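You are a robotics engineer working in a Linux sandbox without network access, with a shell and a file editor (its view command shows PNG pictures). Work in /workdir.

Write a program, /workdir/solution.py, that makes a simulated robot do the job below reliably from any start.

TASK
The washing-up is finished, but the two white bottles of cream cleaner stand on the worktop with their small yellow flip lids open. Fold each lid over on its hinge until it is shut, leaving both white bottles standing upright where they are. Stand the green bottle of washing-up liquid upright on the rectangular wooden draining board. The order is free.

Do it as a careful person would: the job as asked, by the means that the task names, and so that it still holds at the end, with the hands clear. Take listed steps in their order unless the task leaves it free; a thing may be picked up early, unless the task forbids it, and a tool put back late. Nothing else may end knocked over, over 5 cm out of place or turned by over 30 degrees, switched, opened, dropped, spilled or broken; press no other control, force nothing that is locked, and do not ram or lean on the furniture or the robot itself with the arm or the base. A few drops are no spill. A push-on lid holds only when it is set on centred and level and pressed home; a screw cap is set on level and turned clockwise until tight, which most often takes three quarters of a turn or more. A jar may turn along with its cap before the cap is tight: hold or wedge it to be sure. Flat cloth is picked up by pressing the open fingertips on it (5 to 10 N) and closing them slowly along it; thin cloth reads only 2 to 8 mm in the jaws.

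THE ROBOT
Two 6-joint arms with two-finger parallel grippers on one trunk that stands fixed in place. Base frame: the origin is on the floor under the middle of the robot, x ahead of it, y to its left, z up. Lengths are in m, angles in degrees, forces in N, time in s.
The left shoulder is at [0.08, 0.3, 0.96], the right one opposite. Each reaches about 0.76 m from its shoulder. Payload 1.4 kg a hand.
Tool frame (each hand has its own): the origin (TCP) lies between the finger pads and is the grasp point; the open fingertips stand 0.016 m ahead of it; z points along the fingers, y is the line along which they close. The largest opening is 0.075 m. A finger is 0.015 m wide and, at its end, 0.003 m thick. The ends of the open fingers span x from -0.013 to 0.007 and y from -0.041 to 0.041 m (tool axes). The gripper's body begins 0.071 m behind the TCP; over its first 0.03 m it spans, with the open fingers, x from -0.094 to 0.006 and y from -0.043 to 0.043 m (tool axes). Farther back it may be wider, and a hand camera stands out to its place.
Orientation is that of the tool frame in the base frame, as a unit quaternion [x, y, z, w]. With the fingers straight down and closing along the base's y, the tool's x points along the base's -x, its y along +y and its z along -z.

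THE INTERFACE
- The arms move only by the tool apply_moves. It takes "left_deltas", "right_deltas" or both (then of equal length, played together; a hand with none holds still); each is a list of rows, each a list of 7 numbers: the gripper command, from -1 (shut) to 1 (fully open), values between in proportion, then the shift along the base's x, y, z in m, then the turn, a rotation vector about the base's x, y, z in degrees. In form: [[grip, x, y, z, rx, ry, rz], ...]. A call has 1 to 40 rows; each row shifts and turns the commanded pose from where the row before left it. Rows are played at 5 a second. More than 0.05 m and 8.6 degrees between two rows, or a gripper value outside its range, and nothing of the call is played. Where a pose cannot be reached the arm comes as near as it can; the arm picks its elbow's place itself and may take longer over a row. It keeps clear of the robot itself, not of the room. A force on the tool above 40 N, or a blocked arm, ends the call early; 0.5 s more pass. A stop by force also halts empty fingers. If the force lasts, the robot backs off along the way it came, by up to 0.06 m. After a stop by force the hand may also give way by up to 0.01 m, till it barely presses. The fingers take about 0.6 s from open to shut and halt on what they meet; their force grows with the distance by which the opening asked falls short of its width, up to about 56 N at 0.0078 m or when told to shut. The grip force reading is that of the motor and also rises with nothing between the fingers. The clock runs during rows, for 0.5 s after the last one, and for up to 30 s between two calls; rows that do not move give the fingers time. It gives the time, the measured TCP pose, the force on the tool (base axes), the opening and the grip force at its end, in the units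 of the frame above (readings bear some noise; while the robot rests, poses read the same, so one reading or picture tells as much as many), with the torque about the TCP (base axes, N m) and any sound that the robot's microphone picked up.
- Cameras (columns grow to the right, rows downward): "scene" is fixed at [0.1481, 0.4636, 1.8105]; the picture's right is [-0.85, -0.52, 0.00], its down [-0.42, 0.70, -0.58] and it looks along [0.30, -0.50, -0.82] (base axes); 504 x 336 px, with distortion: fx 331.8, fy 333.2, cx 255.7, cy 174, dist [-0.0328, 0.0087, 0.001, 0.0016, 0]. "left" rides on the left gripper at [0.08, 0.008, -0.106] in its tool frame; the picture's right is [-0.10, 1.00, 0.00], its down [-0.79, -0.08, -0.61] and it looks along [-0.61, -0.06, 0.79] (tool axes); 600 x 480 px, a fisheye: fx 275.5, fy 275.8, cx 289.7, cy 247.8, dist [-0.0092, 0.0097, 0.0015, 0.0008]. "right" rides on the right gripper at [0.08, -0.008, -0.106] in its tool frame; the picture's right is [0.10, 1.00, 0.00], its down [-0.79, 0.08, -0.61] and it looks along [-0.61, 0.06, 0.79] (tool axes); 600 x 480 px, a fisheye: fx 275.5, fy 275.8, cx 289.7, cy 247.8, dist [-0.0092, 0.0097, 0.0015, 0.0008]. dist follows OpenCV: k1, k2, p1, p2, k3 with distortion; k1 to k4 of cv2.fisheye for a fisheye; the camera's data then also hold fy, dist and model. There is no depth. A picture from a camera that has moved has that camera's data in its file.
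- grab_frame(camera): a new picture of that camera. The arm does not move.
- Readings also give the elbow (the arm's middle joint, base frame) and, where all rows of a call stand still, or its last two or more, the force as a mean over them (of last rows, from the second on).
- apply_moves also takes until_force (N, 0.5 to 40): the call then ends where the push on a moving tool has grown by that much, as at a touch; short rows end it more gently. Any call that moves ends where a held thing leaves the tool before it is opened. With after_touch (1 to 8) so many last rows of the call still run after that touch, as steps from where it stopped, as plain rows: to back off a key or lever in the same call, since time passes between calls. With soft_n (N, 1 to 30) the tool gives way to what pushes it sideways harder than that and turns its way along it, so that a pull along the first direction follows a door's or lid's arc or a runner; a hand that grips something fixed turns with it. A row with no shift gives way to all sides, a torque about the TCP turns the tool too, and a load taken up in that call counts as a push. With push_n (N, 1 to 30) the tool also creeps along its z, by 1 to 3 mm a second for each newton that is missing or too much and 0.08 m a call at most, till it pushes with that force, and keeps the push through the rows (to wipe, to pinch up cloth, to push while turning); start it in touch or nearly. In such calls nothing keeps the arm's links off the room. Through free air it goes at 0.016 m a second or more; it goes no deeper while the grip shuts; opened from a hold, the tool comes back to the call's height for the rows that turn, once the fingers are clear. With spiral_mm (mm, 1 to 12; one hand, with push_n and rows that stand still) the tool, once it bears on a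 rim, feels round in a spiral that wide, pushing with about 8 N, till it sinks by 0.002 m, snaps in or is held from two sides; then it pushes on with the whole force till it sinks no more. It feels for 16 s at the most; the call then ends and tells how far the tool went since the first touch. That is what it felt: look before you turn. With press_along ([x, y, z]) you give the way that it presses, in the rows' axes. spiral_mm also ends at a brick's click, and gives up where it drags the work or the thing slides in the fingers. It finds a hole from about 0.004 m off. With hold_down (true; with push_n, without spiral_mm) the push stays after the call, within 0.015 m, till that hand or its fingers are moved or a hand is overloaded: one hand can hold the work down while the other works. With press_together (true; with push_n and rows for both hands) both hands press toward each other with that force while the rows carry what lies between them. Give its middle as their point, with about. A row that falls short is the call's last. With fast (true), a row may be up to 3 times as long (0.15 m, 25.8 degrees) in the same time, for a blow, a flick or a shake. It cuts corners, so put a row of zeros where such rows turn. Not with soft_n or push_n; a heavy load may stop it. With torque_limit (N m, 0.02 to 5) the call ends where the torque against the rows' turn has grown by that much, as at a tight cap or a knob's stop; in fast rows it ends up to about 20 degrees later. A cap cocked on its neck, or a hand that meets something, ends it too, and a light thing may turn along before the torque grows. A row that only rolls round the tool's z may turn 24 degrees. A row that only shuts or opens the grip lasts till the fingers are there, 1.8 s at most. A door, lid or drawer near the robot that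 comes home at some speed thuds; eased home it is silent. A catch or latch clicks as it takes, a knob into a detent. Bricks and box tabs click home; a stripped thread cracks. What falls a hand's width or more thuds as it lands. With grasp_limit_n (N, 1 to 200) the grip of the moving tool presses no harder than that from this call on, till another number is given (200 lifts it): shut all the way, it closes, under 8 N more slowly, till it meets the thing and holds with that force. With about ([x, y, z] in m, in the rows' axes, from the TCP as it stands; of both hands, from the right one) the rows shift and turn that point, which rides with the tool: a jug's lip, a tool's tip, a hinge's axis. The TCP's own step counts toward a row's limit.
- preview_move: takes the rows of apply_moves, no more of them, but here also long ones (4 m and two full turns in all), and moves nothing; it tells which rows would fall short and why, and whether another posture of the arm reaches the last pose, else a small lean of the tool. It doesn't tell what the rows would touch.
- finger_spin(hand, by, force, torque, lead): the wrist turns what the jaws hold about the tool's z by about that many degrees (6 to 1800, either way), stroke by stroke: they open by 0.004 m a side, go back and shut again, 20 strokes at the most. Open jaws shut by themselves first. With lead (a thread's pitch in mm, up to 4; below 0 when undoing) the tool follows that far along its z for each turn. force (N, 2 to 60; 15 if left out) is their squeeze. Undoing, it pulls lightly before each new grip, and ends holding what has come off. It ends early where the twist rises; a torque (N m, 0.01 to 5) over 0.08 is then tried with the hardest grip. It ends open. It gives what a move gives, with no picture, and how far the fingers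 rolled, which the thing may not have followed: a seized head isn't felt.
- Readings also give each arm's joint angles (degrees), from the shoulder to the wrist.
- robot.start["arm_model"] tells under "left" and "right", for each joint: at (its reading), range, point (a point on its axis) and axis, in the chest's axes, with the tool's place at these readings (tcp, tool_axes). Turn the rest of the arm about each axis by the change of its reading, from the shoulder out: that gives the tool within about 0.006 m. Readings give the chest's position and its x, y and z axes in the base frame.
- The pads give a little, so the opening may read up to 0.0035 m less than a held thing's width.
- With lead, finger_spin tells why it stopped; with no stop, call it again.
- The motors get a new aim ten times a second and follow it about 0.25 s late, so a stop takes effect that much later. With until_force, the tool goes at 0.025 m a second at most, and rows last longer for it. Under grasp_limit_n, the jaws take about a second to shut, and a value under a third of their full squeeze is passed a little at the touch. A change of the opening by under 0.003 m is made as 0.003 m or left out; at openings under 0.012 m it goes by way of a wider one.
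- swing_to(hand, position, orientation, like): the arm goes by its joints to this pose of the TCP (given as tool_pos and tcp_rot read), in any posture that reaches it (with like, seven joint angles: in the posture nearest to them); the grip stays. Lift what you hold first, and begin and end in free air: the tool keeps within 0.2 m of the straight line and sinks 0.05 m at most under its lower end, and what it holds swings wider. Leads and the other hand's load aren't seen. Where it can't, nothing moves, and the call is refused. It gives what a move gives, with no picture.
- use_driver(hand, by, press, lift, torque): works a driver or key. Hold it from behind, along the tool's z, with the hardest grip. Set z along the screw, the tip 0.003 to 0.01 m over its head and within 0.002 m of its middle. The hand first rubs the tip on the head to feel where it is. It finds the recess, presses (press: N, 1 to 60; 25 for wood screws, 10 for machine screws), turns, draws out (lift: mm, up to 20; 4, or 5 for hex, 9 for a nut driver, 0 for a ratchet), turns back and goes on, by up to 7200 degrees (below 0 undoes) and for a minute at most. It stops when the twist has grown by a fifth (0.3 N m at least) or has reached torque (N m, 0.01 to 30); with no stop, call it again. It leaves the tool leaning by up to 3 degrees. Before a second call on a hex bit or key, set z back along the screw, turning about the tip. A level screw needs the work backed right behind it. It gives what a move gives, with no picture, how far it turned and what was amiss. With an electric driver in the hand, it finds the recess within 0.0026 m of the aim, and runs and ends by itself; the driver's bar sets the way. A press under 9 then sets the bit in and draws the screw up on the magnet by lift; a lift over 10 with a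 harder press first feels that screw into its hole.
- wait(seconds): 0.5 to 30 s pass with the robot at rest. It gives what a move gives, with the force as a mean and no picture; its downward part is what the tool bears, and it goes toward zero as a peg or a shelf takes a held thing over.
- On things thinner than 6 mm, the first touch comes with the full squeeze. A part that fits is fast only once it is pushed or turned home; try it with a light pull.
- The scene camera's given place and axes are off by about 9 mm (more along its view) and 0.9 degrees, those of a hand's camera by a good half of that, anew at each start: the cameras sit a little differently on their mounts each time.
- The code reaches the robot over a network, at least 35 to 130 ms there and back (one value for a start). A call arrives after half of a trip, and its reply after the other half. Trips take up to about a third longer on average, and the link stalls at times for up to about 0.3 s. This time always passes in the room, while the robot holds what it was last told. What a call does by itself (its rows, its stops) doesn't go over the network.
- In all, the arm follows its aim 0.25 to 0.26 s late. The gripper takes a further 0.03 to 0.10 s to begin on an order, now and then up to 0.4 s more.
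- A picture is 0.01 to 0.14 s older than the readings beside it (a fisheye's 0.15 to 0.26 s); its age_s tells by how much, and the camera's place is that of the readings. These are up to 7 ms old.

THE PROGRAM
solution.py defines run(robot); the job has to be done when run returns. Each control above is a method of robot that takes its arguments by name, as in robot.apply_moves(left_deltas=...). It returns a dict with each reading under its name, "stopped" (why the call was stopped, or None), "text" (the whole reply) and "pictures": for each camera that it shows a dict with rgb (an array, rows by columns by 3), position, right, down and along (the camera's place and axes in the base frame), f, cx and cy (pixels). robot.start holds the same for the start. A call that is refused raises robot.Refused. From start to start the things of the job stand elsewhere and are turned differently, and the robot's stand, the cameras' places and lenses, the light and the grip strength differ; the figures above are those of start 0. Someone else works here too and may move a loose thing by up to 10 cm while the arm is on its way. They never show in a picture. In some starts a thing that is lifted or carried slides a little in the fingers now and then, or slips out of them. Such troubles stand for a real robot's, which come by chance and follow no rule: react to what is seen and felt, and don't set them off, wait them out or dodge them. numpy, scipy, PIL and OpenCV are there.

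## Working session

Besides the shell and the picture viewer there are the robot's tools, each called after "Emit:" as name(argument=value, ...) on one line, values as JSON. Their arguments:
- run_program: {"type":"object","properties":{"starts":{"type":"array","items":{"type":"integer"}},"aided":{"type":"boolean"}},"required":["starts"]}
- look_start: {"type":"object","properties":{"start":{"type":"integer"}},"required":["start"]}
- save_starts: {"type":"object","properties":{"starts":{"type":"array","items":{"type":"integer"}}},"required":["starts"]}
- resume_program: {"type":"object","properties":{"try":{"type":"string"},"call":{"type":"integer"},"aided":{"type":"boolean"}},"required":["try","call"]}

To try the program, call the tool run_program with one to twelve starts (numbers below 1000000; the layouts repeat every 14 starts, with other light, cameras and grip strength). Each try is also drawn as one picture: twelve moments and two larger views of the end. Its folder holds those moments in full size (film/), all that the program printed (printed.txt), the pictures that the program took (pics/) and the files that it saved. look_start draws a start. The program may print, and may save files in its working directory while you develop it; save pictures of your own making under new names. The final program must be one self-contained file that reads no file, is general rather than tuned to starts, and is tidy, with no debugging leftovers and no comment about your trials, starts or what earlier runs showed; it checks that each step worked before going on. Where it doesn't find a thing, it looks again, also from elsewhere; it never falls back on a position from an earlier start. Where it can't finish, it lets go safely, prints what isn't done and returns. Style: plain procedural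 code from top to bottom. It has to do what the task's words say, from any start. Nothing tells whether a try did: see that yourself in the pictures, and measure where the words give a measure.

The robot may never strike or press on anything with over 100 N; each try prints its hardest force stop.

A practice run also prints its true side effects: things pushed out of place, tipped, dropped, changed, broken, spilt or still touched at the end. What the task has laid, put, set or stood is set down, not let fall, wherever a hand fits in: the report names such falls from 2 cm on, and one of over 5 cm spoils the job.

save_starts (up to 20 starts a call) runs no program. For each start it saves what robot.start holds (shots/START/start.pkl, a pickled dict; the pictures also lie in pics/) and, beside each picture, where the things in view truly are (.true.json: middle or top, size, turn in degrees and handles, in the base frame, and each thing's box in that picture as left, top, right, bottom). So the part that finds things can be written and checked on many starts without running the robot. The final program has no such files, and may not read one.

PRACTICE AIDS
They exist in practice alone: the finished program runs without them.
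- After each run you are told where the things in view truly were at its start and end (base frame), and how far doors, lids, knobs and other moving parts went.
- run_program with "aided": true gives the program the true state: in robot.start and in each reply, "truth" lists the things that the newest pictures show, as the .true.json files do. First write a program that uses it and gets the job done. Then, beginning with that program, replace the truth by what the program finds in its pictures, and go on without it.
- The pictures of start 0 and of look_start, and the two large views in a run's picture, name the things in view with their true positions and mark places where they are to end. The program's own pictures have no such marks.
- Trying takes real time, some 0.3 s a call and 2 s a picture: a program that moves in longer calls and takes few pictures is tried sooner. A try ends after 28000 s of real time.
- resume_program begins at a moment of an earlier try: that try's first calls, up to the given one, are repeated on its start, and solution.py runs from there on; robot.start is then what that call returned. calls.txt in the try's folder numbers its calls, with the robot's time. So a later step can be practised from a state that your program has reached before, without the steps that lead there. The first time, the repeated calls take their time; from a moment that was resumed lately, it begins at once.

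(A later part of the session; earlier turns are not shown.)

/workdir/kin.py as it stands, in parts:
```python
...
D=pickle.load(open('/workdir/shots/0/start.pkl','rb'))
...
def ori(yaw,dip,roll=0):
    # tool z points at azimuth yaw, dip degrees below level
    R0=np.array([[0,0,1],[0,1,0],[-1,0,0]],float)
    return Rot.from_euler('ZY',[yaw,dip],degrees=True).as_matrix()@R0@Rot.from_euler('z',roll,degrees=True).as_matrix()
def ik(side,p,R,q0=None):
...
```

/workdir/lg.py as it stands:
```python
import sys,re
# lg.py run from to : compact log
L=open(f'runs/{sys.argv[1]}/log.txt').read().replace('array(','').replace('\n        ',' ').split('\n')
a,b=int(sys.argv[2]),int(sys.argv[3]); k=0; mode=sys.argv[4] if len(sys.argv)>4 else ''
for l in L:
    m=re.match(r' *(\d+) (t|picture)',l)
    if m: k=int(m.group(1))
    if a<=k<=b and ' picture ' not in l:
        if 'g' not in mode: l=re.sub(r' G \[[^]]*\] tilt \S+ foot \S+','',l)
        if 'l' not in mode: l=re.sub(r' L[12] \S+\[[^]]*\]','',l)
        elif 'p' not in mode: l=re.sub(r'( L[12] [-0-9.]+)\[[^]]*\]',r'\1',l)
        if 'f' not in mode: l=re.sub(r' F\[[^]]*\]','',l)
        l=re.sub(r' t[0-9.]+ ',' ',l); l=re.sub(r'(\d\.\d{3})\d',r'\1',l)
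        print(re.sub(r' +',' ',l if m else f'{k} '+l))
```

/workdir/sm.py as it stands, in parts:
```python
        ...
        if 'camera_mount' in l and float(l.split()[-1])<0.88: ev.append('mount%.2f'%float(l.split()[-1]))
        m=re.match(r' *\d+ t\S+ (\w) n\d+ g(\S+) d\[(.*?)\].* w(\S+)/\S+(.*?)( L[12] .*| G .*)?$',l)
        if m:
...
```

Emit:
run_program(starts=[46,39,40,41,44,45,47,49,50,51,52,62], aided=true)

```text
start 46: the program ran to its end; ended at 118 s after 86 calls; force stops 0; side effects: none; picture: runs/027_start46/film.png
truly, at the start (base frame, m): cream cleaner flip lid middle [0.517, 0.141, 1.122], turned to 120.0 degrees (shut 0.0, open 150.0); second cream cleaner flip lid middle [0.497, -0.059, 1.122], turned to 120.0 degrees (shut 0.0, open 150.0); washing-up liquid middle [0.514, -0.214, 1.012], turned -156.0 degrees; draining board middle [0.75, -0.119, 0.91], turned -90.0 degrees; magnetic card middle [0.457, -0.398, 1.13], turned -180.0 degrees; cream cleaner middle [0.55, 0.141, 1.003], turned 90.0 degrees; cream cleaner middle [0.53, -0.059, 1.003], turned 90.0 degrees; magnetic card middle [0.541, -0.398, 1.135], turned 180.0 degrees; end top drawer middle [0.61, -0.077, 0.735], slid to 0.0 (shut 0.0, open 0.4); sink cupboard right door middle [0.423, 0.398, 0.481], turned to 0.0 degrees (shut 0.0, open 100.0)
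truly, at the end (base frame, m): cream cleaner flip lid middle [0.55, 0.141, 1.11], turned to -0.0 degrees (shut 0.0, open 150.0); second cream cleaner flip lid middle [0.53, -0.059, 1.11], turned to -0.0 degrees (shut 0.0, open 150.0); washing-up liquid middle [0.738, -0.212, 1.032], turned -160.0 degrees; draining board middle [0.75, -0.119, 0.91], turned -90.0 degrees; magnetic card middle [0.457, -0.398, 1.13], turned -180.0 degrees; magnetic note pad middle [0.476, -0.398, 1.291], turned -180.0 degrees; magnetic card middle [0.541, -0.398, 1.135], turned 180.0 degrees; cream cleaner middle [0.55, 0.141, 1.003], turned 90.0 degrees; magnetic card middle [0.445, -0.398, 1.425], turned -180.0 degrees; cream cleaner middle [0.53, -0.059, 1.003], turned 90.0 degrees; magnetic landscape picture middle [0.618, -0.398, 1.274], turned -180.0 degrees; magnetic card middle [0.458, -0.398, 1.506], turned -180.0 degrees
truly, parts that move: cream cleaner flip lid turns from 0 (shut) to 150 (open) degrees: 120 at the start, -0 to 120 on the way, -0 at the end; second cream cleaner flip lid turns from 0 (shut) to 150 (open) degrees: 120 at the start, -0 to 120 on the way, -0 at the end; end top drawer slides from 0 (shut) to 400 (open) mm: 0 at the start, 0 to 0 on the way, 0 at the end; sink cupboard right door turns from 0 (shut) to 100 (open) degrees: 0 at the start, 0 to 0 on the way, 0 at the end; microwave timer turns from 0 (shut) to 280 (open) degrees: 0 at the start, 0 to 0 on the way, 0 at the end; worktop light switch turns from -10 (shut) to 10 (open) degrees: 10 at the start, 10 to 10 on the way, 10 at the end

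start 39: the program ran to its end; ended at 116 s after 80 calls; force stops 0; side effects: none; picture: runs/027_start39/film.png
truly, at the start (base frame, m): cream cleaner flip lid middle [0.517, 0.351, 1.122], turned to 120.0 degrees (shut 0.0, open 150.0); second cream cleaner flip lid middle [0.497, 0.151, 1.122], turned to 120.0 degrees (shut 0.0, open 150.0); washing-up liquid middle [0.497, -0.141, 1.012], turned 98.0 degrees; draining board middle [0.75, 0.091, 0.91], turned -90.0 degrees; cream cleaner middle [0.55, 0.351, 1.003], turned 90.0 degrees; cream cleaner middle [0.53, 0.151, 1.003], turned 90.0 degrees; magnetic card middle [0.457, -0.498, 1.13], turned -180.0 degrees; end top drawer middle [0.61, -0.177, 0.735], slid to 0.0 (shut 0.0, open 0.4); magnetic card middle [0.541, -0.498, 1.135], turned 180.0 degrees; sink cupboard right door middle [0.423, 0.298, 0.481], turned to 0.0 degrees (shut 0.0, open 100.0); wooden spatula middle [0.702, 0.198, 1.056], turned 164.0 degrees
truly, at the end (base frame, m): cream cleaner flip lid middle [0.55, 0.351, 1.11], turned to -0.0 degrees (shut 0.0, open 150.0); second cream cleaner flip lid middle [0.53, 0.151, 1.11], turned to -0.0 degrees (shut 0.0, open 150.0); washing-up liquid middle [0.711, -0.025, 1.033], turned 101.0 degrees; draining board middle [0.75, 0.091, 0.91], turned -90.0 degrees; magnetic card middle [0.457, -0.498, 1.13], turned -180.0 degrees; cream cleaner middle [0.55, 0.351, 1.003], turned 90.0 degrees; cream cleaner middle [0.53, 0.151, 1.003], turned 90.0 degrees; magnetic note pad middle [0.476, -0.498, 1.291], turned -180.0 degrees; magnetic card middle [0.541, -0.498, 1.135], turned 180.0 degrees; magnetic card middle [0.445, -0.498, 1.425], turned -180.0 degrees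; magnetic landscape picture middle [0.618, -0.498, 1.274], turned -180.0 degrees
truly, parts that move: cream cleaner flip lid turns from 0 (shut) to 150 (open) degrees: 120 at the start, -0 to 120 on the way, -0 at the end; second cream cleaner flip lid turns from 0 (shut) to 150 (open) degrees: 120 at the start, -0 to 120 on the way, -0 at the end; end top drawer slides from 0 (shut) to 400 (open) mm: 0 at the start, 0 to 0 on the way, 0 at the end; sink cupboard right door turns from 0 (shut) to 100 (open) degrees: 0 at the start, 0 to 0 on the way, 0 at the end; worktop light switch turns from -10 (shut) to 10 (open) degrees: 10 at the start, 10 to 10 on the way, 10 at the end

start 40: the program ran to its end; ended at 109 s after 72 calls; force stops 0; side effects: none; picture: runs/027_start40/film.png
truly, at the start (base frame, m): cream cleaner flip lid middle [0.517, 0.023, 1.122], turned to 120.0 degrees (shut 0.0, open 150.0); second cream cleaner flip lid middle [0.497, -0.177, 1.122], turned to 120.0 degrees (shut 0.0, open 150.0); washing-up liquid middle [0.437, -0.333, 1.012], turned 117.0 degrees; draining board middle [0.75, -0.237, 0.91], turned -90.0 degrees; cream cleaner middle [0.53, -0.177, 1.003], turned 90.0 degrees; end top drawer middle [0.61, -0.177, 0.735], slid to 0.0 (shut 0.0, open 0.4); cream cleaner middle [0.55, 0.023, 1.003], turned 90.0 degrees; magnetic card middle [0.457, -0.498, 1.13], turned -180.0 degrees; sink cupboard right door middle [0.423, 0.298, 0.481], turned to 0.0 degrees (shut 0.0, open 100.0); magnetic card middle [0.541, -0.498, 1.135], turned 180.0 degrees
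truly, at the end (base frame, m): cream cleaner flip lid middle [0.55, 0.023, 1.11], turned to -0.0 degrees (shut 0.0, open 150.0); second cream cleaner flip lid middle [0.53, -0.177, 1.11], turned to -0.0 degrees (shut 0.0, open 150.0); washing-up liquid middle [0.719, -0.35, 1.033], turned 118.0 degrees; draining board middle [0.75, -0.237, 0.91], turned -90.0 degrees; magnetic card middle [0.457, -0.498, 1.13], turned -180.0 degrees; cream cleaner middle [0.53, -0.177, 1.003], turned 90.0 degrees; magnetic note pad middle [0.476, -0.498, 1.291], turned -180.0 degrees; magnetic card middle [0.541, -0.498, 1.135], turned 180.0 degrees; magnetic card middle [0.445, -0.498, 1.425], turned -180.0 degrees; cream cleaner middle [0.55, 0.023, 1.003], turned 90.0 degrees; magnetic landscape picture middle [0.618, -0.498, 1.274], turned -180.0 degrees
truly, parts that move: cream cleaner flip lid turns from 0 (shut) to 150 (open) degrees: 120 at the start, -0 to 120 on the way, -0 at the end; second cream cleaner flip lid turns from 0 (shut) to 150 (open) degrees: 120 at the start, -0 to 120 on the way, -0 at the end; end top drawer slides from 0 (shut) to 400 (open) mm: 0 at the start, 0 to 0 on the way, 0 at the end; sink cupboard right door turns from 0 (shut) to 100 (open) degrees: 0 at the start, 0 to 0 on the way, 0 at the end; microwave timer turns from 0 (shut) to 280 (open) degrees: 0 at the start, 0 to 0 on the way, 0 at the end; worktop light switch turns from -10 (shut) to 10 (open) degrees: 10 at the start, 10 to 10 on the way, 10 at the end

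start 41: the program ran to its end; ended at 112 s after 73 calls; force stops 0; side effects: none; picture: runs/027_start41/film.png
truly, at the start (base frame, m): cream cleaner flip lid middle [0.517, 0.087, 1.122], turned to 120.0 degrees (shut 0.0, open 150.0); second cream cleaner flip lid middle [0.497, -0.113, 1.122], turned to 120.0 degrees (shut 0.0, open 150.0); washing-up liquid middle [0.404, -0.269, 1.012], turned -59.0 degrees; draining board middle [0.75, -0.173, 0.91], turned -90.0 degrees; cream cleaner middle [0.55, 0.087, 1.003], turned 90.0 degrees; cream cleaner middle [0.53, -0.113, 1.003], turned 90.0 degrees; end top drawer middle [0.61, -0.177, 0.735], slid to 0.0 (shut 0.0, open 0.4); sink cupboard right door middle [0.423, 0.298, 0.481], turned to 0.0 degrees (shut 0.0, open 100.0)
truly, at the end (base frame, m): cream cleaner flip lid middle [0.55, 0.087, 1.11], turned to 0.0 degrees (shut 0.0, open 150.0); second cream cleaner flip lid middle [0.53, -0.113, 1.11], turned to 0.0 degrees (shut 0.0, open 150.0); washing-up liquid middle [0.71, -0.267, 1.032], turned -60.0 degrees; draining board middle [0.75, -0.173, 0.91], turned -90.0 degrees; magnetic card middle [0.457, -0.498, 1.13], turned -180.0 degrees; magnetic note pad middle [0.476, -0.498, 1.291], turned -180.0 degrees; cream cleaner middle [0.53, -0.113, 1.003], turned 90.0 degrees; magnetic card middle [0.541, -0.498, 1.135], turned 180.0 degrees; cream cleaner middle [0.55, 0.087, 1.003], turned 90.0 degrees; magnetic card middle [0.445, -0.498, 1.425], turned -180.0 degrees; magnetic landscape picture middle [0.618, -0.498, 1.274], turned -180.0 degrees
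truly, parts that move: cream cleaner flip lid turns from 0 (shut) to 150 (open) degrees: 120 at the start, 0 to 120 on the way, 0 at the end; second cream cleaner flip lid turns from 0 (shut) to 150 (open) degrees: 120 at the start, 0 to 120 on the way, 0 at the end; end top drawer slides from 0 (shut) to 400 (open) mm: 0 at the start, 0 to 0 on the way, 0 at the end; sink cupboard right door turns from 0 (shut) to 100 (open) degrees: 0 at the start, 0 to 0 on the way, 0 at the end; microwave timer turns from 0 (shut) to 280 (open) degrees: 0 at the start, 0 to 0 on the way, 0 at the end; worktop light switch turns from -10 (shut) to 10 (open) degrees: 10 at the start, 10 to 10 on the way, 10 at the end

start 44: the program ran to its end; ended at 123 s after 87 calls; force stops 0; side effects: none; picture: runs/027_start44/film.png
truly, at the start (base frame, m): cream cleaner flip lid middle [0.517, 0.047, 1.122], turned to 120.0 degrees (shut 0.0, open 150.0); second cream cleaner flip lid middle [0.497, -0.153, 1.122], turned to 120.0 degrees (shut 0.0, open 150.0); washing-up liquid middle [0.54, -0.318, 1.012], turned 2.0 degrees; draining board middle [0.75, -0.213, 0.91], turned -90.0 degrees; cream cleaner middle [0.53, -0.153, 1.003], turned 90.0 degrees; end top drawer middle [0.61, -0.177, 0.735], slid to 0.0 (shut 0.0, open 0.4); cream cleaner middle [0.55, 0.047, 1.003], turned 90.0 degrees; sink cupboard right door middle [0.423, 0.298, 0.481], turned to 0.0 degrees (shut 0.0, open 100.0)
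truly, at the end (base frame, m): cream cleaner flip lid middle [0.55, 0.047, 1.11], turned to 0.0 degrees (shut 0.0, open 150.0); second cream cleaner flip lid middle [0.53, -0.153, 1.11], turned to -0.0 degrees (shut 0.0, open 150.0); washing-up liquid middle [0.743, -0.322, 1.033], turned 2.0 degrees; draining board middle [0.75, -0.213, 0.91], turned -90.0 degrees; magnetic card middle [0.457, -0.498, 1.13], turned -180.0 degrees; cream cleaner middle [0.53, -0.153, 1.003], turned 90.0 degrees; magnetic note pad middle [0.476, -0.498, 1.291], turned -180.0 degrees; magnetic card middle [0.541, -0.498, 1.135], turned 180.0 degrees; cream cleaner middle [0.55, 0.047, 1.003], turned 90.0 degrees; magnetic card middle [0.445, -0.498, 1.425], turned -180.0 degrees; magnetic landscape picture middle [0.618, -0.498, 1.274], turned -180.0 degrees
truly, parts that move: cream cleaner flip lid turns from 0 (shut) to 150 (open) degrees: 120 at the start, 0 to 120 on the way, 0 at the end; second cream cleaner flip lid turns from 0 (shut) to 150 (open) degrees: 120 at the start, -0 to 120 on the way, -0 at the end; end top drawer slides from 0 (shut) to 400 (open) mm: 0 at the start, 0 to 0 on the way, 0 at the end; sink cupboard right door turns from 0 (shut) to 100 (open) degrees: 0 at the start, 0 to 0 on the way, 0 at the end; worktop light switch turns from -10 (shut) to 10 (open) degrees: 10 at the start, 10 to 10 on the way, 10 at the end

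start 45: the program ran to its end; ended at 121 s after 90 calls; force stops 0; side effects: none; picture: runs/027_start45/film.png
truly, at the start (base frame, m): cream cleaner flip lid middle [0.517, 0.264, 1.122], turned to 120.0 degrees (shut 0.0, open 150.0); second cream cleaner flip lid middle [0.497, 0.064, 1.122], turned to 120.0 degrees (shut 0.0, open 150.0); washing-up liquid middle [0.521, -0.265, 1.012], turned -9.0 degrees; draining board middle [0.75, 0.004, 0.91], turned -90.0 degrees; cream cleaner middle [0.55, 0.264, 1.003], turned 90.0 degrees; magnetic card middle [0.457, -0.398, 1.13], turned -180.0 degrees; cream cleaner middle [0.53, 0.064, 1.003], turned 90.0 degrees; magnetic card middle [0.541, -0.398, 1.135], turned 180.0 degrees; end top drawer middle [0.61, -0.077, 0.735], slid to 0.0 (shut 0.0, open 0.4); sink cupboard right door middle [0.423, 0.398, 0.481], turned to 0.0 degrees (shut 0.0, open 100.0)
truly, at the end (base frame, m): cream cleaner flip lid middle [0.55, 0.264, 1.11], turned to -0.0 degrees (shut 0.0, open 150.0); second cream cleaner flip lid middle [0.53, 0.064, 1.11], turned to -0.0 degrees (shut 0.0, open 150.0); washing-up liquid middle [0.744, -0.125, 1.033], turned 1.0 degrees; draining board middle [0.75, 0.004, 0.91], turned -90.0 degrees; magnetic card middle [0.457, -0.398, 1.13], turned -180.0 degrees; magnetic note pad middle [0.476, -0.398, 1.291], turned -180.0 degrees; magnetic card middle [0.541, -0.398, 1.135], turned 180.0 degrees; cream cleaner middle [0.55, 0.264, 1.003], turned 90.0 degrees; magnetic card middle [0.445, -0.398, 1.425], turned -180.0 degrees; cream cleaner middle [0.53, 0.064, 1.003], turned 90.0 degrees; magnetic landscape picture middle [0.618, -0.398, 1.274], turned -180.0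 degrees; magnetic card middle [0.458, -0.398, 1.506], turned -180.0 degrees
truly, parts that move: cream cleaner flip lid turns from 0 (shut) to 150 (open) degrees: 120 at the start, -0 to 120 on the way, -0 at the end; second cream cleaner flip lid turns from 0 (shut) to 150 (open) degrees: 120 at the start, -0 to 120 on the way, -0 at the end; end top drawer slides from 0 (shut) to 400 (open) mm: 0 at the start, 0 to 0 on the way, 0 at the end; sink cupboard right door turns from 0 (shut) to 100 (open) degrees: 0 at the start, 0 to 0 on the way, 0 at the end; microwave timer turns from 0 (shut) to 280 (open) degrees: 0 at the start, 0 to 0 on the way, 0 at the end

start 47: the program ran to its end; ended at 121 s after 81 calls; force stops 0; side effects: none; picture: runs/027_start47/film.png
truly, at the start (base frame, m): cream cleaner flip lid middle [0.517, 0.141, 1.122], turned to 120.0 degrees (shut 0.0, open 150.0); second cream cleaner flip lid middle [0.497, -0.059, 1.122], turned to 120.0 degrees (shut 0.0, open 150.0); washing-up liquid middle [0.506, -0.163, 1.012], turned -82.0 degrees; draining board middle [0.75, -0.119, 0.91], turned -90.0 degrees; cream cleaner middle [0.55, 0.141, 1.003], turned 90.0 degrees; cream cleaner middle [0.53, -0.059, 1.003], turned 90.0 degrees; end top drawer middle [0.61, -0.177, 0.735], slid to 0.0 (shut 0.0, open 0.4); sink cupboard right door middle [0.423, 0.298, 0.481], turned to 0.0 degrees (shut 0.0, open 100.0)
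truly, at the end (base frame, m): cream cleaner flip lid middle [0.55, 0.141, 1.11], turned to -0.0 degrees (shut 0.0, open 150.0); second cream cleaner flip lid middle [0.531, -0.059, 1.11], turned to -0.0 degrees (shut 0.0, open 150.0); washing-up liquid middle [0.742, -0.223, 1.032], turned -93.0 degrees; draining board middle [0.75, -0.119, 0.91], turned -90.0 degrees; magnetic card middle [0.457, -0.498, 1.13], turned -180.0 degrees; magnetic note pad middle [0.476, -0.498, 1.291], turned -180.0 degrees; cream cleaner middle [0.55, 0.141, 1.003], turned 90.0 degrees; magnetic card middle [0.541, -0.498, 1.135], turned 180.0 degrees; cream cleaner middle [0.53, -0.059, 1.003], turned 90.0 degrees; magnetic card middle [0.445, -0.498, 1.425], turned -180.0 degrees; magnetic landscape picture middle [0.618, -0.498, 1.274], turned -180.0 degrees
truly, parts that move: cream cleaner flip lid turns from 0 (shut) to 150 (open) degrees: 120 at the start, -0 to 120 on the way, -0 at the end; second cream cleaner flip lid turns from 0 (shut) to 150 (open) degrees: 120 at the start, -0 to 120 on the way, -0 at the end; end top drawer slides from 0 (shut) to 400 (open) mm: 0 at the start, 0 to 0 on the way, 0 at the end; sink cupboard right door turns from 0 (shut) to 100 (open) degrees: 0 at the start, 0 to 0 on the way, 0 at the end; microwave timer turns from 0 (shut) to 280 (open) degrees: 0 at the start, 0 to 0 on the way, 0 at the end; worktop light switch turns from -10 (shut) to 10 (open) degrees: 10 at the start, 10 to 10 on the way, 10 at the end

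start 49: the program ran to its end; ended at 112 s after 77 calls; force stops 0; side effects: none; picture: runs/027_start49/film.png
truly, at the start (base frame, m): cream cleaner flip lid middle [0.517, 0.21, 1.122], turned to 120.0 degrees (shut 0.0, open 150.0); second cream cleaner flip lid middle [0.497, 0.01, 1.122], turned to 120.0 degrees (shut 0.0, open 150.0); washing-up liquid middle [0.459, -0.127, 1.012], turned -64.0 degrees; draining board middle [0.75, -0.05, 0.91], turned -90.0 degrees; cream cleaner middle [0.55, 0.21, 1.003], turned 90.0 degrees; end top drawer middle [0.61, -0.277, 0.735], slid to 0.0 (shut 0.0, open 0.4); cream cleaner middle [0.53, 0.01, 1.003], turned 90.0 degrees; sink cupboard right door middle [0.423, 0.198, 0.481], turned to 0.0 degrees (shut 0.0, open 100.0)
truly, at the end (base frame, m): cream cleaner flip lid middle [0.55, 0.21, 1.11], turned to -0.0 degrees (shut 0.0, open 150.0); second cream cleaner flip lid middle [0.53, 0.01, 1.11], turned to -0.0 degrees (shut 0.0, open 150.0); washing-up liquid middle [0.706, -0.14, 1.033], turned -73.0 degrees; draining board middle [0.75, -0.05, 0.91], turned -90.0 degrees; cream cleaner middle [0.55, 0.21, 1.003], turned 90.0 degrees; magnetic card middle [0.457, -0.598, 1.13], turned -180.0 degrees; magnetic note pad middle [0.476, -0.598, 1.291], turned -180.0 degrees; cream cleaner middle [0.53, 0.01, 1.003], turned 90.0 degrees; magnetic card middle [0.541, -0.598, 1.135], turned 180.0 degrees
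truly, parts that move: cream cleaner flip lid turns from 0 (shut) to 150 (open) degrees: 120 at the start, 0 to 120 on the way, -0 at the end; second cream cleaner flip lid turns from 0 (shut) to 150 (open) degrees: 120 at the start, -0 to 120 on the way, -0 at the end; end top drawer slides from 0 (shut) to 400 (open) mm: 0 at the start, 0 to 0 on the way, 0 at the end; sink cupboard right door turns from 0 (shut) to 100 (open) degrees: 0 at the start, 0 to 0 on the way, 0 at the end; microwave timer turns from 0 (shut) to 280 (open) degrees: 0 at the start, 0 to 0 on the way, 0 at the end; worktop light switch turns from -10 (shut) to 10 (open) degrees: 10 at the start, 10 to 10 on the way, 10 at the end

start 50: the program ran to its end; ended at 138 s after 96 calls; force stops 0; side effects: none; picture: runs/027_start50/film.png
truly, at the start (base frame, m): cream cleaner flip lid middle [0.5, 0.27, 1.122], turned to 120.0 degrees (shut 0.0, open 150.0); second cream cleaner flip lid middle [0.48, 0.07, 1.122], turned to 120.0 degrees (shut 0.0, open 150.0); washing-up liquid middle [0.405, -0.195, 1.012], turned -48.0 degrees; draining board middle [0.733, 0.01, 0.91], turned -90.0 degrees; magnetic card middle [0.491, -0.448, 1.135], turned 180.0 degrees; magnetic card middle [0.407, -0.448, 1.13], turned -180.0 degrees; magnetic card middle [0.652, -0.448, 1.121], turned 180.0 degrees; magnetic landscape picture middle [0.568, -0.448, 1.274], turned -180.0 degrees; magnetic note pad middle [0.426, -0.448, 1.291], turned -180.0 degrees; cream cleaner middle [0.533, 0.27, 1.003], turned 90.0 degrees; end top drawer middle [0.56, -0.127, 0.735], slid to 0.0 (shut 0.0, open 0.4); magnetic card middle [0.781, -0.448, 1.222], turned -180.0 degrees; cream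 cleaner middle [0.513, 0.07, 1.003], turned 90.0 degrees; magnetic card middle [0.719, -0.448, 1.369], turned 180.0 degrees; magnetic card middle [0.788, -0.448, 1.326], turned 180.0 degrees; pastry brush middle [0.734, 0.077, 1.05], turned -67.0 degrees
truly, at the end (base frame, m): cream cleaner flip lid middle [0.533, 0.27, 1.11], turned to -0.0 degrees (shut 0.0, open 150.0); second cream cleaner flip lid middle [0.513, 0.07, 1.11], turned to -0.0 degrees (shut 0.0, open 150.0); washing-up liquid middle [0.713, -0.106, 1.032], turned -47.0 degrees; draining board middle [0.733, 0.01, 0.91], turned -90.0 degrees; magnetic card middle [0.407, -0.448, 1.13], turned -180.0 degrees; magnetic note pad middle [0.426, -0.448, 1.291], turned -180.0 degrees; magnetic card middle [0.491, -0.448, 1.135], turned 180.0 degrees; cream cleaner middle [0.533, 0.27, 1.003], turned 90.0 degrees; magnetic card middle [0.395, -0.448, 1.425], turned -180.0 degrees; cream cleaner middle [0.513, 0.07, 1.003], turned 90.0 degrees; magnetic landscape picture middle [0.568, -0.448, 1.274], turned -180.0 degrees; magnetic card middle [0.652, -0.448, 1.121], turned 180.0 degrees; magnetic card middle [0.408, -0.448, 1.506], turned -180.0 degrees
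truly, parts that move: cream cleaner flip lid turns from 0 (shut) to 150 (open) degrees: 120 at the start, 0 to 120 on the way, -0 at the end; second cream cleaner flip lid turns from 0 (shut) to 150 (open) degrees: 120 at the start, -0 to 120 on the way, -0 at the end; end top drawer slides from 0 (shut) to 400 (open) mm: 0 at the start, 0 to 0 on the way, 0 at the end; worktop light switch turns from -10 (shut) to 10 (open) degrees: 10 at the start, 10 to 10 on the way, 10 at the end; microwave timer turns from 0 (shut) to 280 (open) degrees: 0 at the start, 0 to 0 on the way, 0 at the end

start 51: the program ran to its end; ended at 112 s after 82 calls; force stops 0; side effects: none; picture: runs/027_start51/film.png
truly, at the start (base frame, m): cream cleaner flip lid middle [0.467, 0.1, 1.122], turned to 120.0 degrees (shut 0.0, open 150.0); second cream cleaner flip lid middle [0.447, -0.1, 1.122], turned to 120.0 degrees (shut 0.0, open 150.0); washing-up liquid middle [0.455, -0.308, 1.012], turned -21.0 degrees; draining board middle [0.7, -0.16, 0.91], turned -90.0 degrees; cream cleaner middle [0.48, -0.1, 1.003], turned 90.0 degrees; magnetic card middle [0.407, -0.498, 1.13], turned -180.0 degrees; magnetic card middle [0.491, -0.498, 1.135], turned 180.0 degrees; cream cleaner middle [0.5, 0.1, 1.003], turned 90.0 degrees; magnetic note pad middle [0.426, -0.498, 1.291], turned -180.0 degrees; magnetic card middle [0.652, -0.498, 1.121], turned 180.0 degrees; wooden spatula middle [0.652, -0.053, 1.056], turned 164.0 degrees; magnetic landscape picture middle [0.568, -0.498, 1.274], turned -180.0 degrees; end top drawer middle [0.56, -0.177, 0.735], slid to 0.0 (shut 0.0, open 0.4); enamel jug middle [0.656, -0.08, 1.02], turned -148.0 degrees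; pastry brush middle [0.701, -0.093, 1.05], turned -67.0 degrees; wooden spoon middle [0.705, -0.029, 1.06], turned 63.0 degrees
truly, at the end (base frame, m): cream cleaner flip lid middle [0.5, 0.1, 1.11], turned to -0.0 degrees (shut 0.0, open 150.0); second cream cleaner flip lid middle [0.48, -0.1, 1.11], turned to -0.0 degrees (shut 0.0, open 150.0); washing-up liquid middle [0.691, -0.254, 1.033], turned -20.0 degrees; draining board middle [0.7, -0.16, 0.91], turned -90.0 degrees; magnetic card middle [0.407, -0.498, 1.13], turned -180.0 degrees; magnetic card middle [0.491, -0.498, 1.135], turned 180.0 degrees; magnetic note pad middle [0.426, -0.498, 1.291], turned -180.0 degrees; cream cleaner middle [0.48, -0.1, 1.003], turned 90.0 degrees; cream cleaner middle [0.5, 0.1, 1.003], turned 90.0 degrees; magnetic card middle [0.395, -0.498, 1.425], turned -180.0 degrees; magnetic landscape picture middle [0.568, -0.498, 1.274], turned -180.0 degrees; magnetic card middle [0.652, -0.498, 1.121], turned 180.0 degrees
truly, parts that move: cream cleaner flip lid turns from 0 (shut) to 150 (open) degrees: 120 at the start, -0 to 120 on the way, -0 at the end; second cream cleaner flip lid turns from 0 (shut) to 150 (open) degrees: 120 at the start, -0 to 120 on the way, -0 at the end; end top drawer slides from 0 (shut) to 400 (open) mm: 0 at the start, 0 to 0 on the way, 0 at the end; worktop light switch turns from -10 (shut) to 10 (open) degrees: 10 at the start, 10 to 10 on the way, 10 at the end; microwave timer turns from 0 (shut) to 280 (open) degrees: 0 at the start, 0 to 0 on the way, 0 at the end

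start 52: the program ran to its end; ended at 115 s after 79 calls; force stops 0; side effects: none; picture: runs/027_start52/film.png
truly, at the start (base frame, m): cream cleaner flip lid middle [0.517, 0.149, 1.122], turned to 120.0 degrees (shut 0.0, open 150.0); second cream cleaner flip lid middle [0.497, -0.051, 1.122], turned to 120.0 degrees (shut 0.0, open 150.0); washing-up liquid middle [0.412, -0.22, 1.012], turned 46.0 degrees; draining board middle [0.75, -0.111, 0.91], turned -90.0 degrees; magnetic card middle [0.457, -0.398, 1.13], turned -180.0 degrees; magnetic card middle [0.541, -0.398, 1.135], turned 180.0 degrees; magnetic card middle [0.702, -0.398, 1.121], turned 180.0 degrees; cream cleaner middle [0.53, -0.051, 1.003], turned 90.0 degrees; magnetic note pad middle [0.476, -0.398, 1.291], turned -180.0 degrees; magnetic landscape picture middle [0.618, -0.398, 1.274], turned -180.0 degrees; cream cleaner middle [0.55, 0.149, 1.003], turned 90.0 degrees; wooden spatula middle [0.702, -0.004, 1.056], turned 164.0 degrees; pastry brush middle [0.751, -0.044, 1.05], turned -67.0 degrees; enamel jug middle [0.706, -0.031, 1.02], turned -148.0 degrees; end top drawer middle [0.61, -0.077, 0.735], slid to 0.0 (shut 0.0, open 0.4); magnetic card middle [0.831, -0.398, 1.222], turned -180.0 degrees
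truly, at the end (base frame, m): cream cleaner flip lid middle [0.551, 0.149, 1.11], turned to -0.0 degrees (shut 0.0, open 150.0); second cream cleaner flip lid middle [0.53, -0.051, 1.11], turned to -0.0 degrees (shut 0.0, open 150.0); washing-up liquid middle [0.723, -0.216, 1.032], turned 40.0 degrees; draining board middle [0.75, -0.111, 0.91], turned -90.0 degrees; magnetic card middle [0.457, -0.398, 1.13], turned -180.0 degrees; magnetic note pad middle [0.476, -0.398, 1.291], turned -180.0 degrees; magnetic card middle [0.541, -0.398, 1.135], turned 180.0 degrees; cream cleaner middle [0.55, 0.149, 1.003], turned 90.0 degrees; magnetic card middle [0.445, -0.398, 1.425], turned -180.0 degrees; cream cleaner middle [0.53, -0.051, 1.003], turned 90.0 degrees; magnetic landscape picture middle [0.618, -0.398, 1.274], turned -180.0 degrees; magnetic card middle [0.458, -0.398, 1.506], turned -180.0 degrees
truly, parts that move: cream cleaner flip lid turns from 0 (shut) to 150 (open) degrees: 120 at the start, -0 to 120 on the way, -0 at the end; second cream cleaner flip lid turns from 0 (shut) to 150 (open) degrees: 120 at the start, -0 to 120 on the way, -0 at the end; end top drawer slides from 0 (shut) to 400 (open) mm: 0 at the start, 0 to 0 on the way, 0 at the end

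start 62: the program ran to its end; ended at 144 s after 98 calls; force stops 0; side effects: none; picture: runs/027_start62/film.png
truly, at the start (base frame, m): cream cleaner flip lid middle [0.467, 0.093, 1.122], turned to 120.0 degrees (shut 0.0, open 150.0); second cream cleaner flip lid middle [0.447, -0.107, 1.122], turned to 120.0 degrees (shut 0.0, open 150.0); washing-up liquid middle [0.459, -0.332, 1.013], turned -36.0 degrees; draining board middle [0.7, -0.167, 0.91], turned -90.0 degrees; magnetic card middle [0.407, -0.448, 1.13], turned -180.0 degrees; magnetic card middle [0.491, -0.448, 1.135], turned 180.0 degrees; cream cleaner middle [0.48, -0.107, 1.003], turned 90.0 degrees; cream cleaner middle [0.5, 0.093, 1.003], turned 90.0 degrees; magnetic note pad middle [0.426, -0.448, 1.291], turned -180.0 degrees; magnetic card middle [0.652, -0.448, 1.121], turned 180.0 degrees; magnetic landscape picture middle [0.568, -0.448, 1.274], turned -180.0 degrees; wooden spatula middle [0.652, -0.06, 1.056], turned 164.0 degrees; enamel jug middle [0.656, -0.087, 1.02], turned -148.0 degrees; pastry brush middle [0.701, -0.1, 1.05], turned -67.0 degrees; end top drawer middle [0.56, -0.127, 0.735], slid to 0.0 (shut 0.0, open 0.4); wooden spoon middle [0.705, -0.036, 1.06], turned 63.0 degrees
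truly, at the end (base frame, m): cream cleaner flip lid middle [0.5, 0.093, 1.11], turned to 0.0 degrees (shut 0.0, open 150.0); second cream cleaner flip lid middle [0.48, -0.107, 1.11], turned to -0.0 degrees (shut 0.0, open 150.0); washing-up liquid middle [0.695, -0.256, 1.032], turned -28.0 degrees; draining board middle [0.7, -0.167, 0.91], turned -90.0 degrees; magnetic card middle [0.407, -0.448, 1.13], turned -180.0 degrees; magnetic note pad middle [0.426, -0.448, 1.291], turned -180.0 degrees; magnetic card middle [0.491, -0.448, 1.135], turned 180.0 degrees; cream cleaner middle [0.48, -0.107, 1.003], turned 90.0 degrees; cream cleaner middle [0.5, 0.093, 1.003], turned 90.0 degrees; magnetic card middle [0.395, -0.448, 1.425], turned -180.0 degrees; magnetic landscape picture middle [0.568, -0.448, 1.274], turned -180.0 degrees; magnetic card middle [0.652, -0.448, 1.121], turned 180.0 degrees; magnetic card middle [0.408, -0.448, 1.506], turned -180.0 degrees
truly, parts that move: cream cleaner flip lid turns from 0 (shut) to 150 (open) degrees: 120 at the start, 0 to 120 on the way, 0 at the end; second cream cleaner flip lid turns from 0 (shut) to 150 (open) degrees: 120 at the start, -0 to 120 on the way, -0 at the end; end top drawer slides from 0 (shut) to 400 (open) mm: 0 at the start, 0 to 0 on the way, 0 at the end; microwave timer turns from 0 (shut) to 280 (open) degrees: 0 at the start, 0 to 0 on the way, 0 at the end; worktop light switch turns from -10 (shut) to 10 (open) degrees: 10 at the start, 10 to 10 on the way, 10 at the end
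```

```bash
cd /workdir; python3 sm.py 027; for s in 39 40 41 44 45 46 47 49 50 51 52 62; do python3 lg.py 027_start$s 0 200 g | grep -A1 "g-1.00" | grep -v "^--" | cut -c1-220 | sed "s/^/$s: /" | sed 's/the commanded.*one//'; done | awk '{print}' | cut -c1-190
```

```text
027_start39 mount0.82 S w29 mount0.79 S l-60 l-75! l-60 l-75! | 
027_start40 mount0.60 S w30 mount0.61 S l-60! r-60! | 
027_start41 mount0.79 12:nog S w29 mount0.80 S l-60! r-60! | 
027_start44 S S w29 S l-60! r-60 r-75! | 
027_start45 mount0.82 S w29 mount0.80 35:nog S l-60 l-75! l-60 l-75! | 
027_start46 S w30 36:nog S l-60! r-60 r-75 r-90! | 
027_start47 mount0.82 S w30 mount0.82 S mount0.82 mount0.74 l-60 l-75! r-60 r-75! | 
027_start49 mount0.85 S w30 mount0.87 32:nog S l-60! r-60 r-75! | 
027_start50 mount0.73 S w30 26:[stopped in row 7 (right hand): the held thing left] w0 mount0.60 S w30 mount0.61 56:nog S l-60! r-60! | 
027_start51 mount0.88 S w29 S l-60 l-75! r-60 r-75! | 
027_start52 S w29 35:nog S l-60 l-75! r-60! | 
027_start62 mount0.84 S w29 22:[stopped in row 6 (right hand): the held thing left] w0 S w29 S l-60! r-60 r-75! | 
39:  21 r n4 g-1.00 d[0 0 0] r[0 0 0] -> [ 0.501 -0.140 1.102] y20.0 d-0.0 r0.0 w0.029/58 G [0.498, -0.142, 1.013] tilt 1 foot 0.9
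39:  22 r n26 g-1.00 d[202 117 14] r[-1 1 3] -> [ 0.710 -0.021 1.125 ] y23.0 d-1.9 r-0.2 w0.029/58 G [0.71, -0.026, 1.033] tilt 1 foot 0.92
39:  23 r n4 g0.10 d[0 0 0] r[0 0 0] -> [ 0.708 -0.021 1.116] y23.1 d-0.2 r-0.3 w0.041/0 G [0.711, -0.025, 1.033] tilt 0 foot 0.92
40:  21 r n4 g-1.00 d[0 0 0] r[0 0 0] -> [ 0.448 -0.335 1.091] y-5.1 d-1.1 r-0.0 w0.029/54 G [0.437, -0.334, 1.013] tilt 0 foot 0.9
40:  22 r n32 g-1.00 d[281 -12 14] r[0 2 1] -> [ 0.732 -0.348 1.112] y-4.2 d-0.6 r0.0 w0.029/54 G [0.721, -0.35, 1.033] tilt 1 foot 0.92
40:  23 r n4 g0.10 d[0 0 0] r[0 0 0] -> [ 0.731 -0.348 1.107] y-4.2 d0.7 r0.1 w0.041/0 G [0.719, -0.35, 1.033] tilt 0 foot 0.92
41:  21 r n4 g-1.00 d[0 0 0] r[0 0 0] -> [ 0.416 -0.270 1.095 ] y4.6 d-0.9 r-0.3 w0.029/61 G [0.404, -0.27, 1.013] tilt 0 foot 0.9
41:  22 r n32 g-1.00 d[306 -2 14] r[ 1 2 -2] -> [ 0.724 -0.270 1.115] y2.5 d-0.5 r0.1 w0.029/60 G [0.712, -0.269, 1.033] tilt 1 foot 0.92
41:  23 r n4 g0.10 d[0 0 0] r[0 0 0] -> [ 0.724 -0.270 1.115] y2.6 d-0.3 r0.2 w0.041/0 G [0.711, -0.267, 1.033] tilt 0 foot 0.92
44:  31 r n4 g-1.00 d[0 0 0] r[0 0 0] -> [ 0.550 -0.319 1.102] y-2.4 d-0.6 r0.1 w0.028/59 G [0.54, -0.319, 1.013] tilt 1 foot 0.9
44:  32 r n26 g-1.00 d[197 0 14] r[0 2 1] -> [ 0.753 -0.322 1.124] y-1.8 d-1.1 r-0.1 w0.028/58 G [0.743, -0.323, 1.033] tilt 1 foot 0.92
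44:  33 r n4 g0.10 d[0 0 0] r[0 0 0] -> [ 0.752 -0.322 1.120] y-1.9 d-0.0 r-0.1 w0.041/0 G [0.743, -0.322, 1.032] tilt 0 foot 0.92
45:  24 r n4 g-1.00 d[0 0 0] r[0 0 0] -> [ 0.529 -0.259 1.104] y4.9 d-0.6 r-0.0 w0.028/53 G [0.521, -0.262, 1.013] tilt 2 foot 0.9
45:  25 r n32 g-1.00 d[224 150 14] r[-2 1 10] -> [ 0.757 -0.114 1.152] y15.4 d-1.3 r0.2 w0.028/53 G [0.75, -0.121, 1.038] tilt 3 foot 0.923
45:  26 r n4 g0.10 d[0 0 0] r[0 0 0] -> [ 0.754 -0.114 1.194] y15.3 d-8.4 r0.2 w0.040/0 G [0.744, -0.125, 1.033] tilt 0 foot 0.92
46:  25 r n4 g-1.00 d[0 0 0] r[0 0 0] -> [ 0.513 -0.216 1.099] y10.4 d0.2 r-0.1 w0.029/60 G [0.514, -0.216, 1.013] tilt 1 foot 0.9
46:  26 r n26 g-1.00 d[222 -2 14] r[ 1 1 -3] -> [ 0.736 -0.217 1.121] y7.3 d-0.9 r-0.1 w0.029/60 G [0.738, -0.215, 1.033] tilt 1 foot 0.92
46:  27 r n4 g0.10 d[0 0 0] r[0 0 0] -> [ 0.736 -0.216 1.122 ] y7.3 d-1.1 r-0.1 w0.041/0 G [0.739, -0.213, 1.033] tilt 0 foot 0.92
47:  21 r n4 g-1.00 d[0 0 0] r[0 0 0] -> [ 0.514 -0.161 1.089] y17.1 d-0.3 r-0.0 w0.029/54 G [0.506, -0.163, 1.013] tilt 0 foot 0.9
47:  22 r n27 g-1.00 d[228 -64 14] r[ 2 2 -11] -> [ 0.748 -0.221 1.111] y6.4 d-1.5 r-0.2 w0.029/54 G [0.742, -0.223, 1.033] tilt 0 foot 0.92
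47:  23 r n4 g0.10 d[0 0 0] r[0 0 0] -> [ 0.748 -0.221 1.107] y6.6 d-0.4 r-0.1 w0.040/0 G [0.742, -0.223, 1.032] tilt 0 foot 0.92
49:  21 r n4 g-1.00 d[0 0 0] r[0 0 0] -> [ 0.469 -0.127 1.089] y22.8 d-0.2 r-0.0 w0.030/60 G [0.459, -0.126, 1.013] tilt 0 foot 0.9
49:  22 r n32 g-1.00 d[243 -16 14] r[ 1 2 -9] -> [ 0.716 -0.142 1.109] y13.4 d-0.5 r-0.3 w0.030/60 G [0.707, -0.139, 1.033] tilt 0 foot 0.92
49:  23 r n4 g0.10 d[0 0 0] r[0 0 0] -> [ 0.716 -0.141 1.109] y13.4 d-0.5 r-0.3 w0.041/0 G [0.706, -0.14, 1.033] tilt 0 foot 0.92
50:  25 r n4 g-1.00 d[0 0 0] r[0 0 0] -> [ 0.409 -0.194 1.092] y16.6 d-0.2 r-0.0 w0.030/56 G [0.405, -0.195, 1.013] tilt 0 foot 0.9
50:  26 r n32 g-1.00 d[294 88 14] r[0 1 0] -> [ 0.414 -0.193 1.202] y16.9 d-10.8 r-0.1 w0.000/40 stopped in row 7 (right hand): the held thing left the tool;  G [0.414, -0.2, 1.013] 
50:  27 r n4 g0.10 d[0 0 0] r[0 0 0] -> [ 0.414 -0.193 1.202] y16.9 d-10.8 r-0.1 w0.041/0 G [0.415, -0.199, 1.013] tilt 0 foot 0.9
50:  45 r n4 g-1.00 d[0 0 0] r[0 0 0] -> [ 0.420 -0.200 1.094] y15.6 d-0.1 r-0.0 w0.030/56 G [0.415, -0.2, 1.013] tilt 0 foot 0.9
50:  46 r n32 g-1.00 d[288 97 14] r[-1 1 1] -> [ 0.715 -0.102 1.116] y16.7 d-1.1 r-0.1 w0.030/55 G [0.713, -0.106, 1.033] tilt 0 foot 0.92
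50:  47 r n4 g0.10 d[0 0 0] r[0 0 0] -> [ 0.715 -0.102 1.111] y16.6 d-0.5 r-0.1 w0.041/0 G [0.713, -0.106, 1.032] tilt 0 foot 0.92
51:  21 r n4 g-1.00 d[0 0 0] r[0 0 0] -> [ 0.460 -0.304 1.101] y-0.4 d-0.3 r0.1 w0.029/53 G [0.455, -0.305, 1.013] tilt 1 foot 0.9
51:  22 r n32 g-1.00 d[234 57 14] r[-1 1 5] -> [ 0.698 -0.249 1.123] y4.3 d-0.4 r-0.1 w0.028/53 G [0.691, -0.253, 1.033] tilt 1 foot 0.92
51:  23 r n4 g0.10 d[0 0 0] r[0 0 0] -> [ 0.698 -0.250 1.124 ] y4.2 d-0.4 r-0.0 w0.041/0 G [0.691, -0.255, 1.033] tilt 0 foot 0.92
52:  24 r n4 g-1.00 d[0 0 0] r[0 0 0] -> [ 0.419 -0.217 1.096] y13.1 d0.2 r-0.1 w0.029/55 G [0.412, -0.22, 1.013] tilt 0 foot 0.9
52:  25 r n32 g-1.00 d[310 0 14] r[ 1 1 -6] -> [ 0.730 -0.215 1.117] y7.1 d-0.7 r0.0 w0.029/55 G [0.723, -0.216, 1.032] tilt 0 foot 0.92
52:  26 r n4 g0.10 d[0 0 0] r[0 0 0] -> [ 0.730 -0.214 1.118] y7.2 d-0.8 r0.0 w0.041/0 G [0.723, -0.216, 1.032] tilt 0 foot 0.92
62:  21 r n4 g-1.00 d[0 0 0] r[0 0 0] -> [ 0.460 -0.330 1.105] y-4.5 d-0.2 r-0.1 w0.029/55 G [0.458, -0.331, 1.013] tilt 0 foot 0.9
62:  22 r n32 g-1.00 d[236 76 14] r[-2 1 9] -> [ 0.461 -0.330 1.211] y-4.2 d-10.8 r-0.1 w0.000/42 stopped in row 6 (right hand): the held thing left the tool;  G [0.464, -0.332, 1.01
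62:  23 r n4 g0.10 d[0 0 0] r[0 0 0] -> [ 0.461 -0.33 1.211] y-4.2 d-10.8 r-0.1 w0.041/0 G [0.464, -0.333, 1.013] tilt 0 foot 0.9
62:  42 r n4 g-1.00 d[0 0 0] r[0 0 0] -> [ 0.466 -0.333 1.104] y-4.8 d0.4 r0.1 w0.029/55 G [0.464, -0.333, 1.013] tilt 0 foot 0.9
62:  43 r n32 g-1.00 d[228 80 14] r[-2 1 9] -> [ 0.697 -0.255 1.124] y5.2 d-0.0 r0.0 w0.029/55 G [0.696, -0.255, 1.033] tilt 0 foot 0.92
62:  44 r n4 g0.10 d[0 0 0] r[0 0 0] -> [ 0.697 -0.255 1.124] y4.2 d-0.0 r0.0 w0.041/0 G [0.695, -0.256, 1.032] tilt 0 foot 0.92
```

```bash
cd /workdir && grep -E "^ *(2[3-9]|30) " runs/027_start45/log.txt | sed 's/ L[12] .*//' | cut -c1-250; grep -E "^ *(21|22) t" runs/027_start51/log.txt | cut -c1-100;  python3 lg.py 027_start44 8 24 | cut -c1-150; python3 - <<'E'
import sys; sys.path.insert(0,'/workdir')
from kin import *
np.set_printoptions(precision=1,suppress=True)
for z,d in ((1.214,-10.5),(1.174,-8.4),(1.15,-4),(1.118,1)):
    for r in (0.68,0.70,0.71,0.72,0.73):
        a=np.radians(15.4); q,e=ik('right',np.array([0.06+r*np.cos(a),-0.3+r*np.sin(a),z]),ori(15.4,d)); print(z,d,r,q,round(e*1000,1))
print(D['arm_model']['right']['range'])
E
```

```text
 23 picture right
 24 t30.5 r n4 g-1.00 d[0 0 0] r[0 0 0] -> [ 0.5294 -0.2596  1.1043] y4.9 d-0.6 r-0.0 F[2 2 0] w0.0289/53    
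 25 t35.8 r n32 g-1.00 d[224 150  14] r[-2  1 10] -> [ 0.7575 -0.1143  1.1525] y15.4 d-1.3 r0.2 F[-8 -2 -6] w0.0289/53    
 26 t37.4 r n4 g0.10 d[0 0 0] r[0 0 0] -> [ 0.7549 -0.1148  1.1947] y15.3 d-8.4 r0.2 F[ 2 -1 -1] w0.0408/0    
 27 t39.0 r n4 g1.00 d[0 0 0] r[0 0 0] -> [ 0.7547 -0.1144  1.1962] y15.5 d-8.6 r-0.0 F[ 3 -1 -1] w0.0747/0    
 28 t42.6 r n15 g1.00 d[-385 -107    0] r[0 0 0] -> [ 0.3639 -0.2186  1.2231] y15.4 d-11.6 r-0.0 F[1 0 2] w0.0747/0    
 29 t45.0 r n9 g1.00 d[-94 -61 -83] r[ -7  49 -14] -> [ 0.2696 -0.2797  1.1311] y0.4 d38.8 r-0.3 F[ 0 -1 -3] w0.0747/0    
 30 t45.9 r n2 g1.00 d[0 0 9] r[ 0 -1 -1] -> [ 0.2712 -0.2807  1.1412] y-0.4 d38.2 r0.1 F[-1  1 -3] w0.0747/0    
 21 t26.1 r n4 g-1.00 d[0 0 0] r[0 0 0] -> [ 0.4609 -0.3042  1.1014] y-0.4 d-0.3 r0.1 F[-2  1  1] w0
 22 t33.0 r n32 g-1.00 d[234  57  14] r[-1  1  5] -> [ 0.6982 -0.2493  1.1237] y4.3 d-0.4 r-0.1 F[6 
8 camera_mount 0.890439024390244
10 camera_mount 0.97509756097561
 11 r n6 g1.00 d[41 81 80] r[0 0 5] -> [ 0.311 -0.199 1.217] y5.3 d37.6 r0.1 w0.074/0 
12 find_green [ 0.553 -0.313 1.102 -2.039 0.322 189.258]
12 find_green [ 0.549 -0.314 1.095 0.029 -0.259 -6.279]
12 find_green [ 0.535 -0.308 1.067 0.341 -0.498 0.115]
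12 find_green [ 0.564 -0.318 1.105 -1.735 0.636 11.895]
12 find_whites [[0.554, 0.06 , 1.105]), [ 0.558, -0.14 , 1.105])]
12 find_board ([ 0.783 , -0.218, 0.91 ]), [ 0.052, -0.998, 0. ]))
 13 r n8 g1.00 d[ 114 -114 -88] r[ 0 -8 -7] -> [ 0.421 -0.313 1.134 ] y-2.5 d29.8 r0.0 w0.074/0 
14 find_green [ 0.612 -0.325 1.093 -0.084 -0.018 29.717]
 15 r n4 g1.00 d[-81 4 0] r[0 0 0] -> [ 0.345 -0.310 1.133] y-2.6 d29.3 r0.1 w0.074/0 
 16 r n4 g1.00 d[-75 31 6] r[0 9 3] -> [ 0.270 -0.279 1.135] y0.3 d38.9 r-0.2 w0.074/0 
 17 r n2 g1.00 d[-1 -1 5] r[ 0 -1 0] -> [ 0.268 -0.279 1.139] y0.1 d38.2 r-0.1 w0.074/0 
 21 r n6 g1.00 d[41 80 80] r[0 0 5] -> [ 0.308 -0.200 1.221] y5.4 d37.7 r0.2 w0.074/0 
22 find_green [ 0.552 -0.310 1.103 -2.086 0.247 191.806]
22 find_green [ 0.549 -0.314 1.095 -0.023 -0.329 -5.986]
22 find_green [ 0.534 -0.307 1.067 0.358 -0.505 -1.243]
22 find_green [ 0.563 -0.317 1.105 -1.795 0.458 12.805]
22 find_whites [[0.55 , 0.056, 1.105]), [ 0.558, -0.144, 1.105])]
22 find_board ([ 0.782, -0.217, 0.91 ]), [ 0.052, -0.998, 0. ]))
 23 r n8 g1.00 d[ 115 -113 -91] r[ 0 -8 -7] -> [ 0.421 -0.313 1.134] y-2.6 d29.8 r-0.1 w0.074/0 
24 find_green [ 0.568 -0.321 1.105 -1.182 0.324 3.781]
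1.214 -10.5 0.68 [ 15.4  39.6   0.   52.6 -12.8  90.    0. ] 0.0
1.214 -10.5 0.7 [15.4 47.6  0.  38.8 -6.8 90.   0. ] 0.0
1.214 -10.5 0.71 [15.4 53.8  0.  27.2 -1.5 90.   0. ] 0.0
1.214 -10.5 0.72 [15.4 61.2  0.  13.8  3.9 90.   0. ] 4.5
1.214 -10.5 0.73 [15.4 62.1  0.  13.8  2.  90.   0. ] 12.2
1.174 -8.4 0.68 [ 15.4  38.4   0.   61.8 -18.6  90.    0. ] 0.0
1.174 -8.4 0.7 [ 15.4  44.8   0.   51.  -14.2  90.    0. ] 0.0
1.174 -8.4 0.71 [ 15.4  48.6   0.   44.2 -11.2  90.    0. ] 0.0
1.174 -8.4 0.72 [15.4 53.5  0.  35.3 -7.2 90.   0. ] 0.0
1.174 -8.4 0.73 [15.4 63.6  0.  15.6  2.4 90.   0. ] 0.0
1.15 -4 0.68 [ 15.4  38.7   0.   62.5 -15.2  90.    0. ] 0.0
1.15 -4 0.7 [ 15.4  45.    0.   51.8 -10.8  90.    0. ] 0.0
1.15 -4 0.71 [15.4 48.8  0.  45.1 -7.9 90.   0. ] 0.0
1.15 -4 0.72 [15.4 53.5  0.  36.5 -4.  90.   0. ] 0.0
1.15 -4 0.73 [15.4 61.4  0.  21.2  3.4 90.   0. ] 0.0
1.118 1 0.68 [ 15.4  39.6   0.   63.6 -12.1  90.    0. ] 0.0
1.118 1 0.7 [15.4 45.8  0.  53.  -7.7 90.   0. ] 0.0
1.118 1 0.71 [15.4 49.4  0.  46.4 -4.9 90.   0. ] 0.0
1.118 1 0.72 [15.4 53.9  0.  38.2 -1.2 90.   0. ] 0.0
1.118 1 0.73 [15.4 60.7  0.  25.2  5.  90.   0. ] 0.0
[[-148.0, 173.0], [-88.0, 118.0], [0.0, 0.0], [2.0, 175.0], [-88.0, 88.0], [2.0, 178.0], [-118.0, 118.0]]
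```

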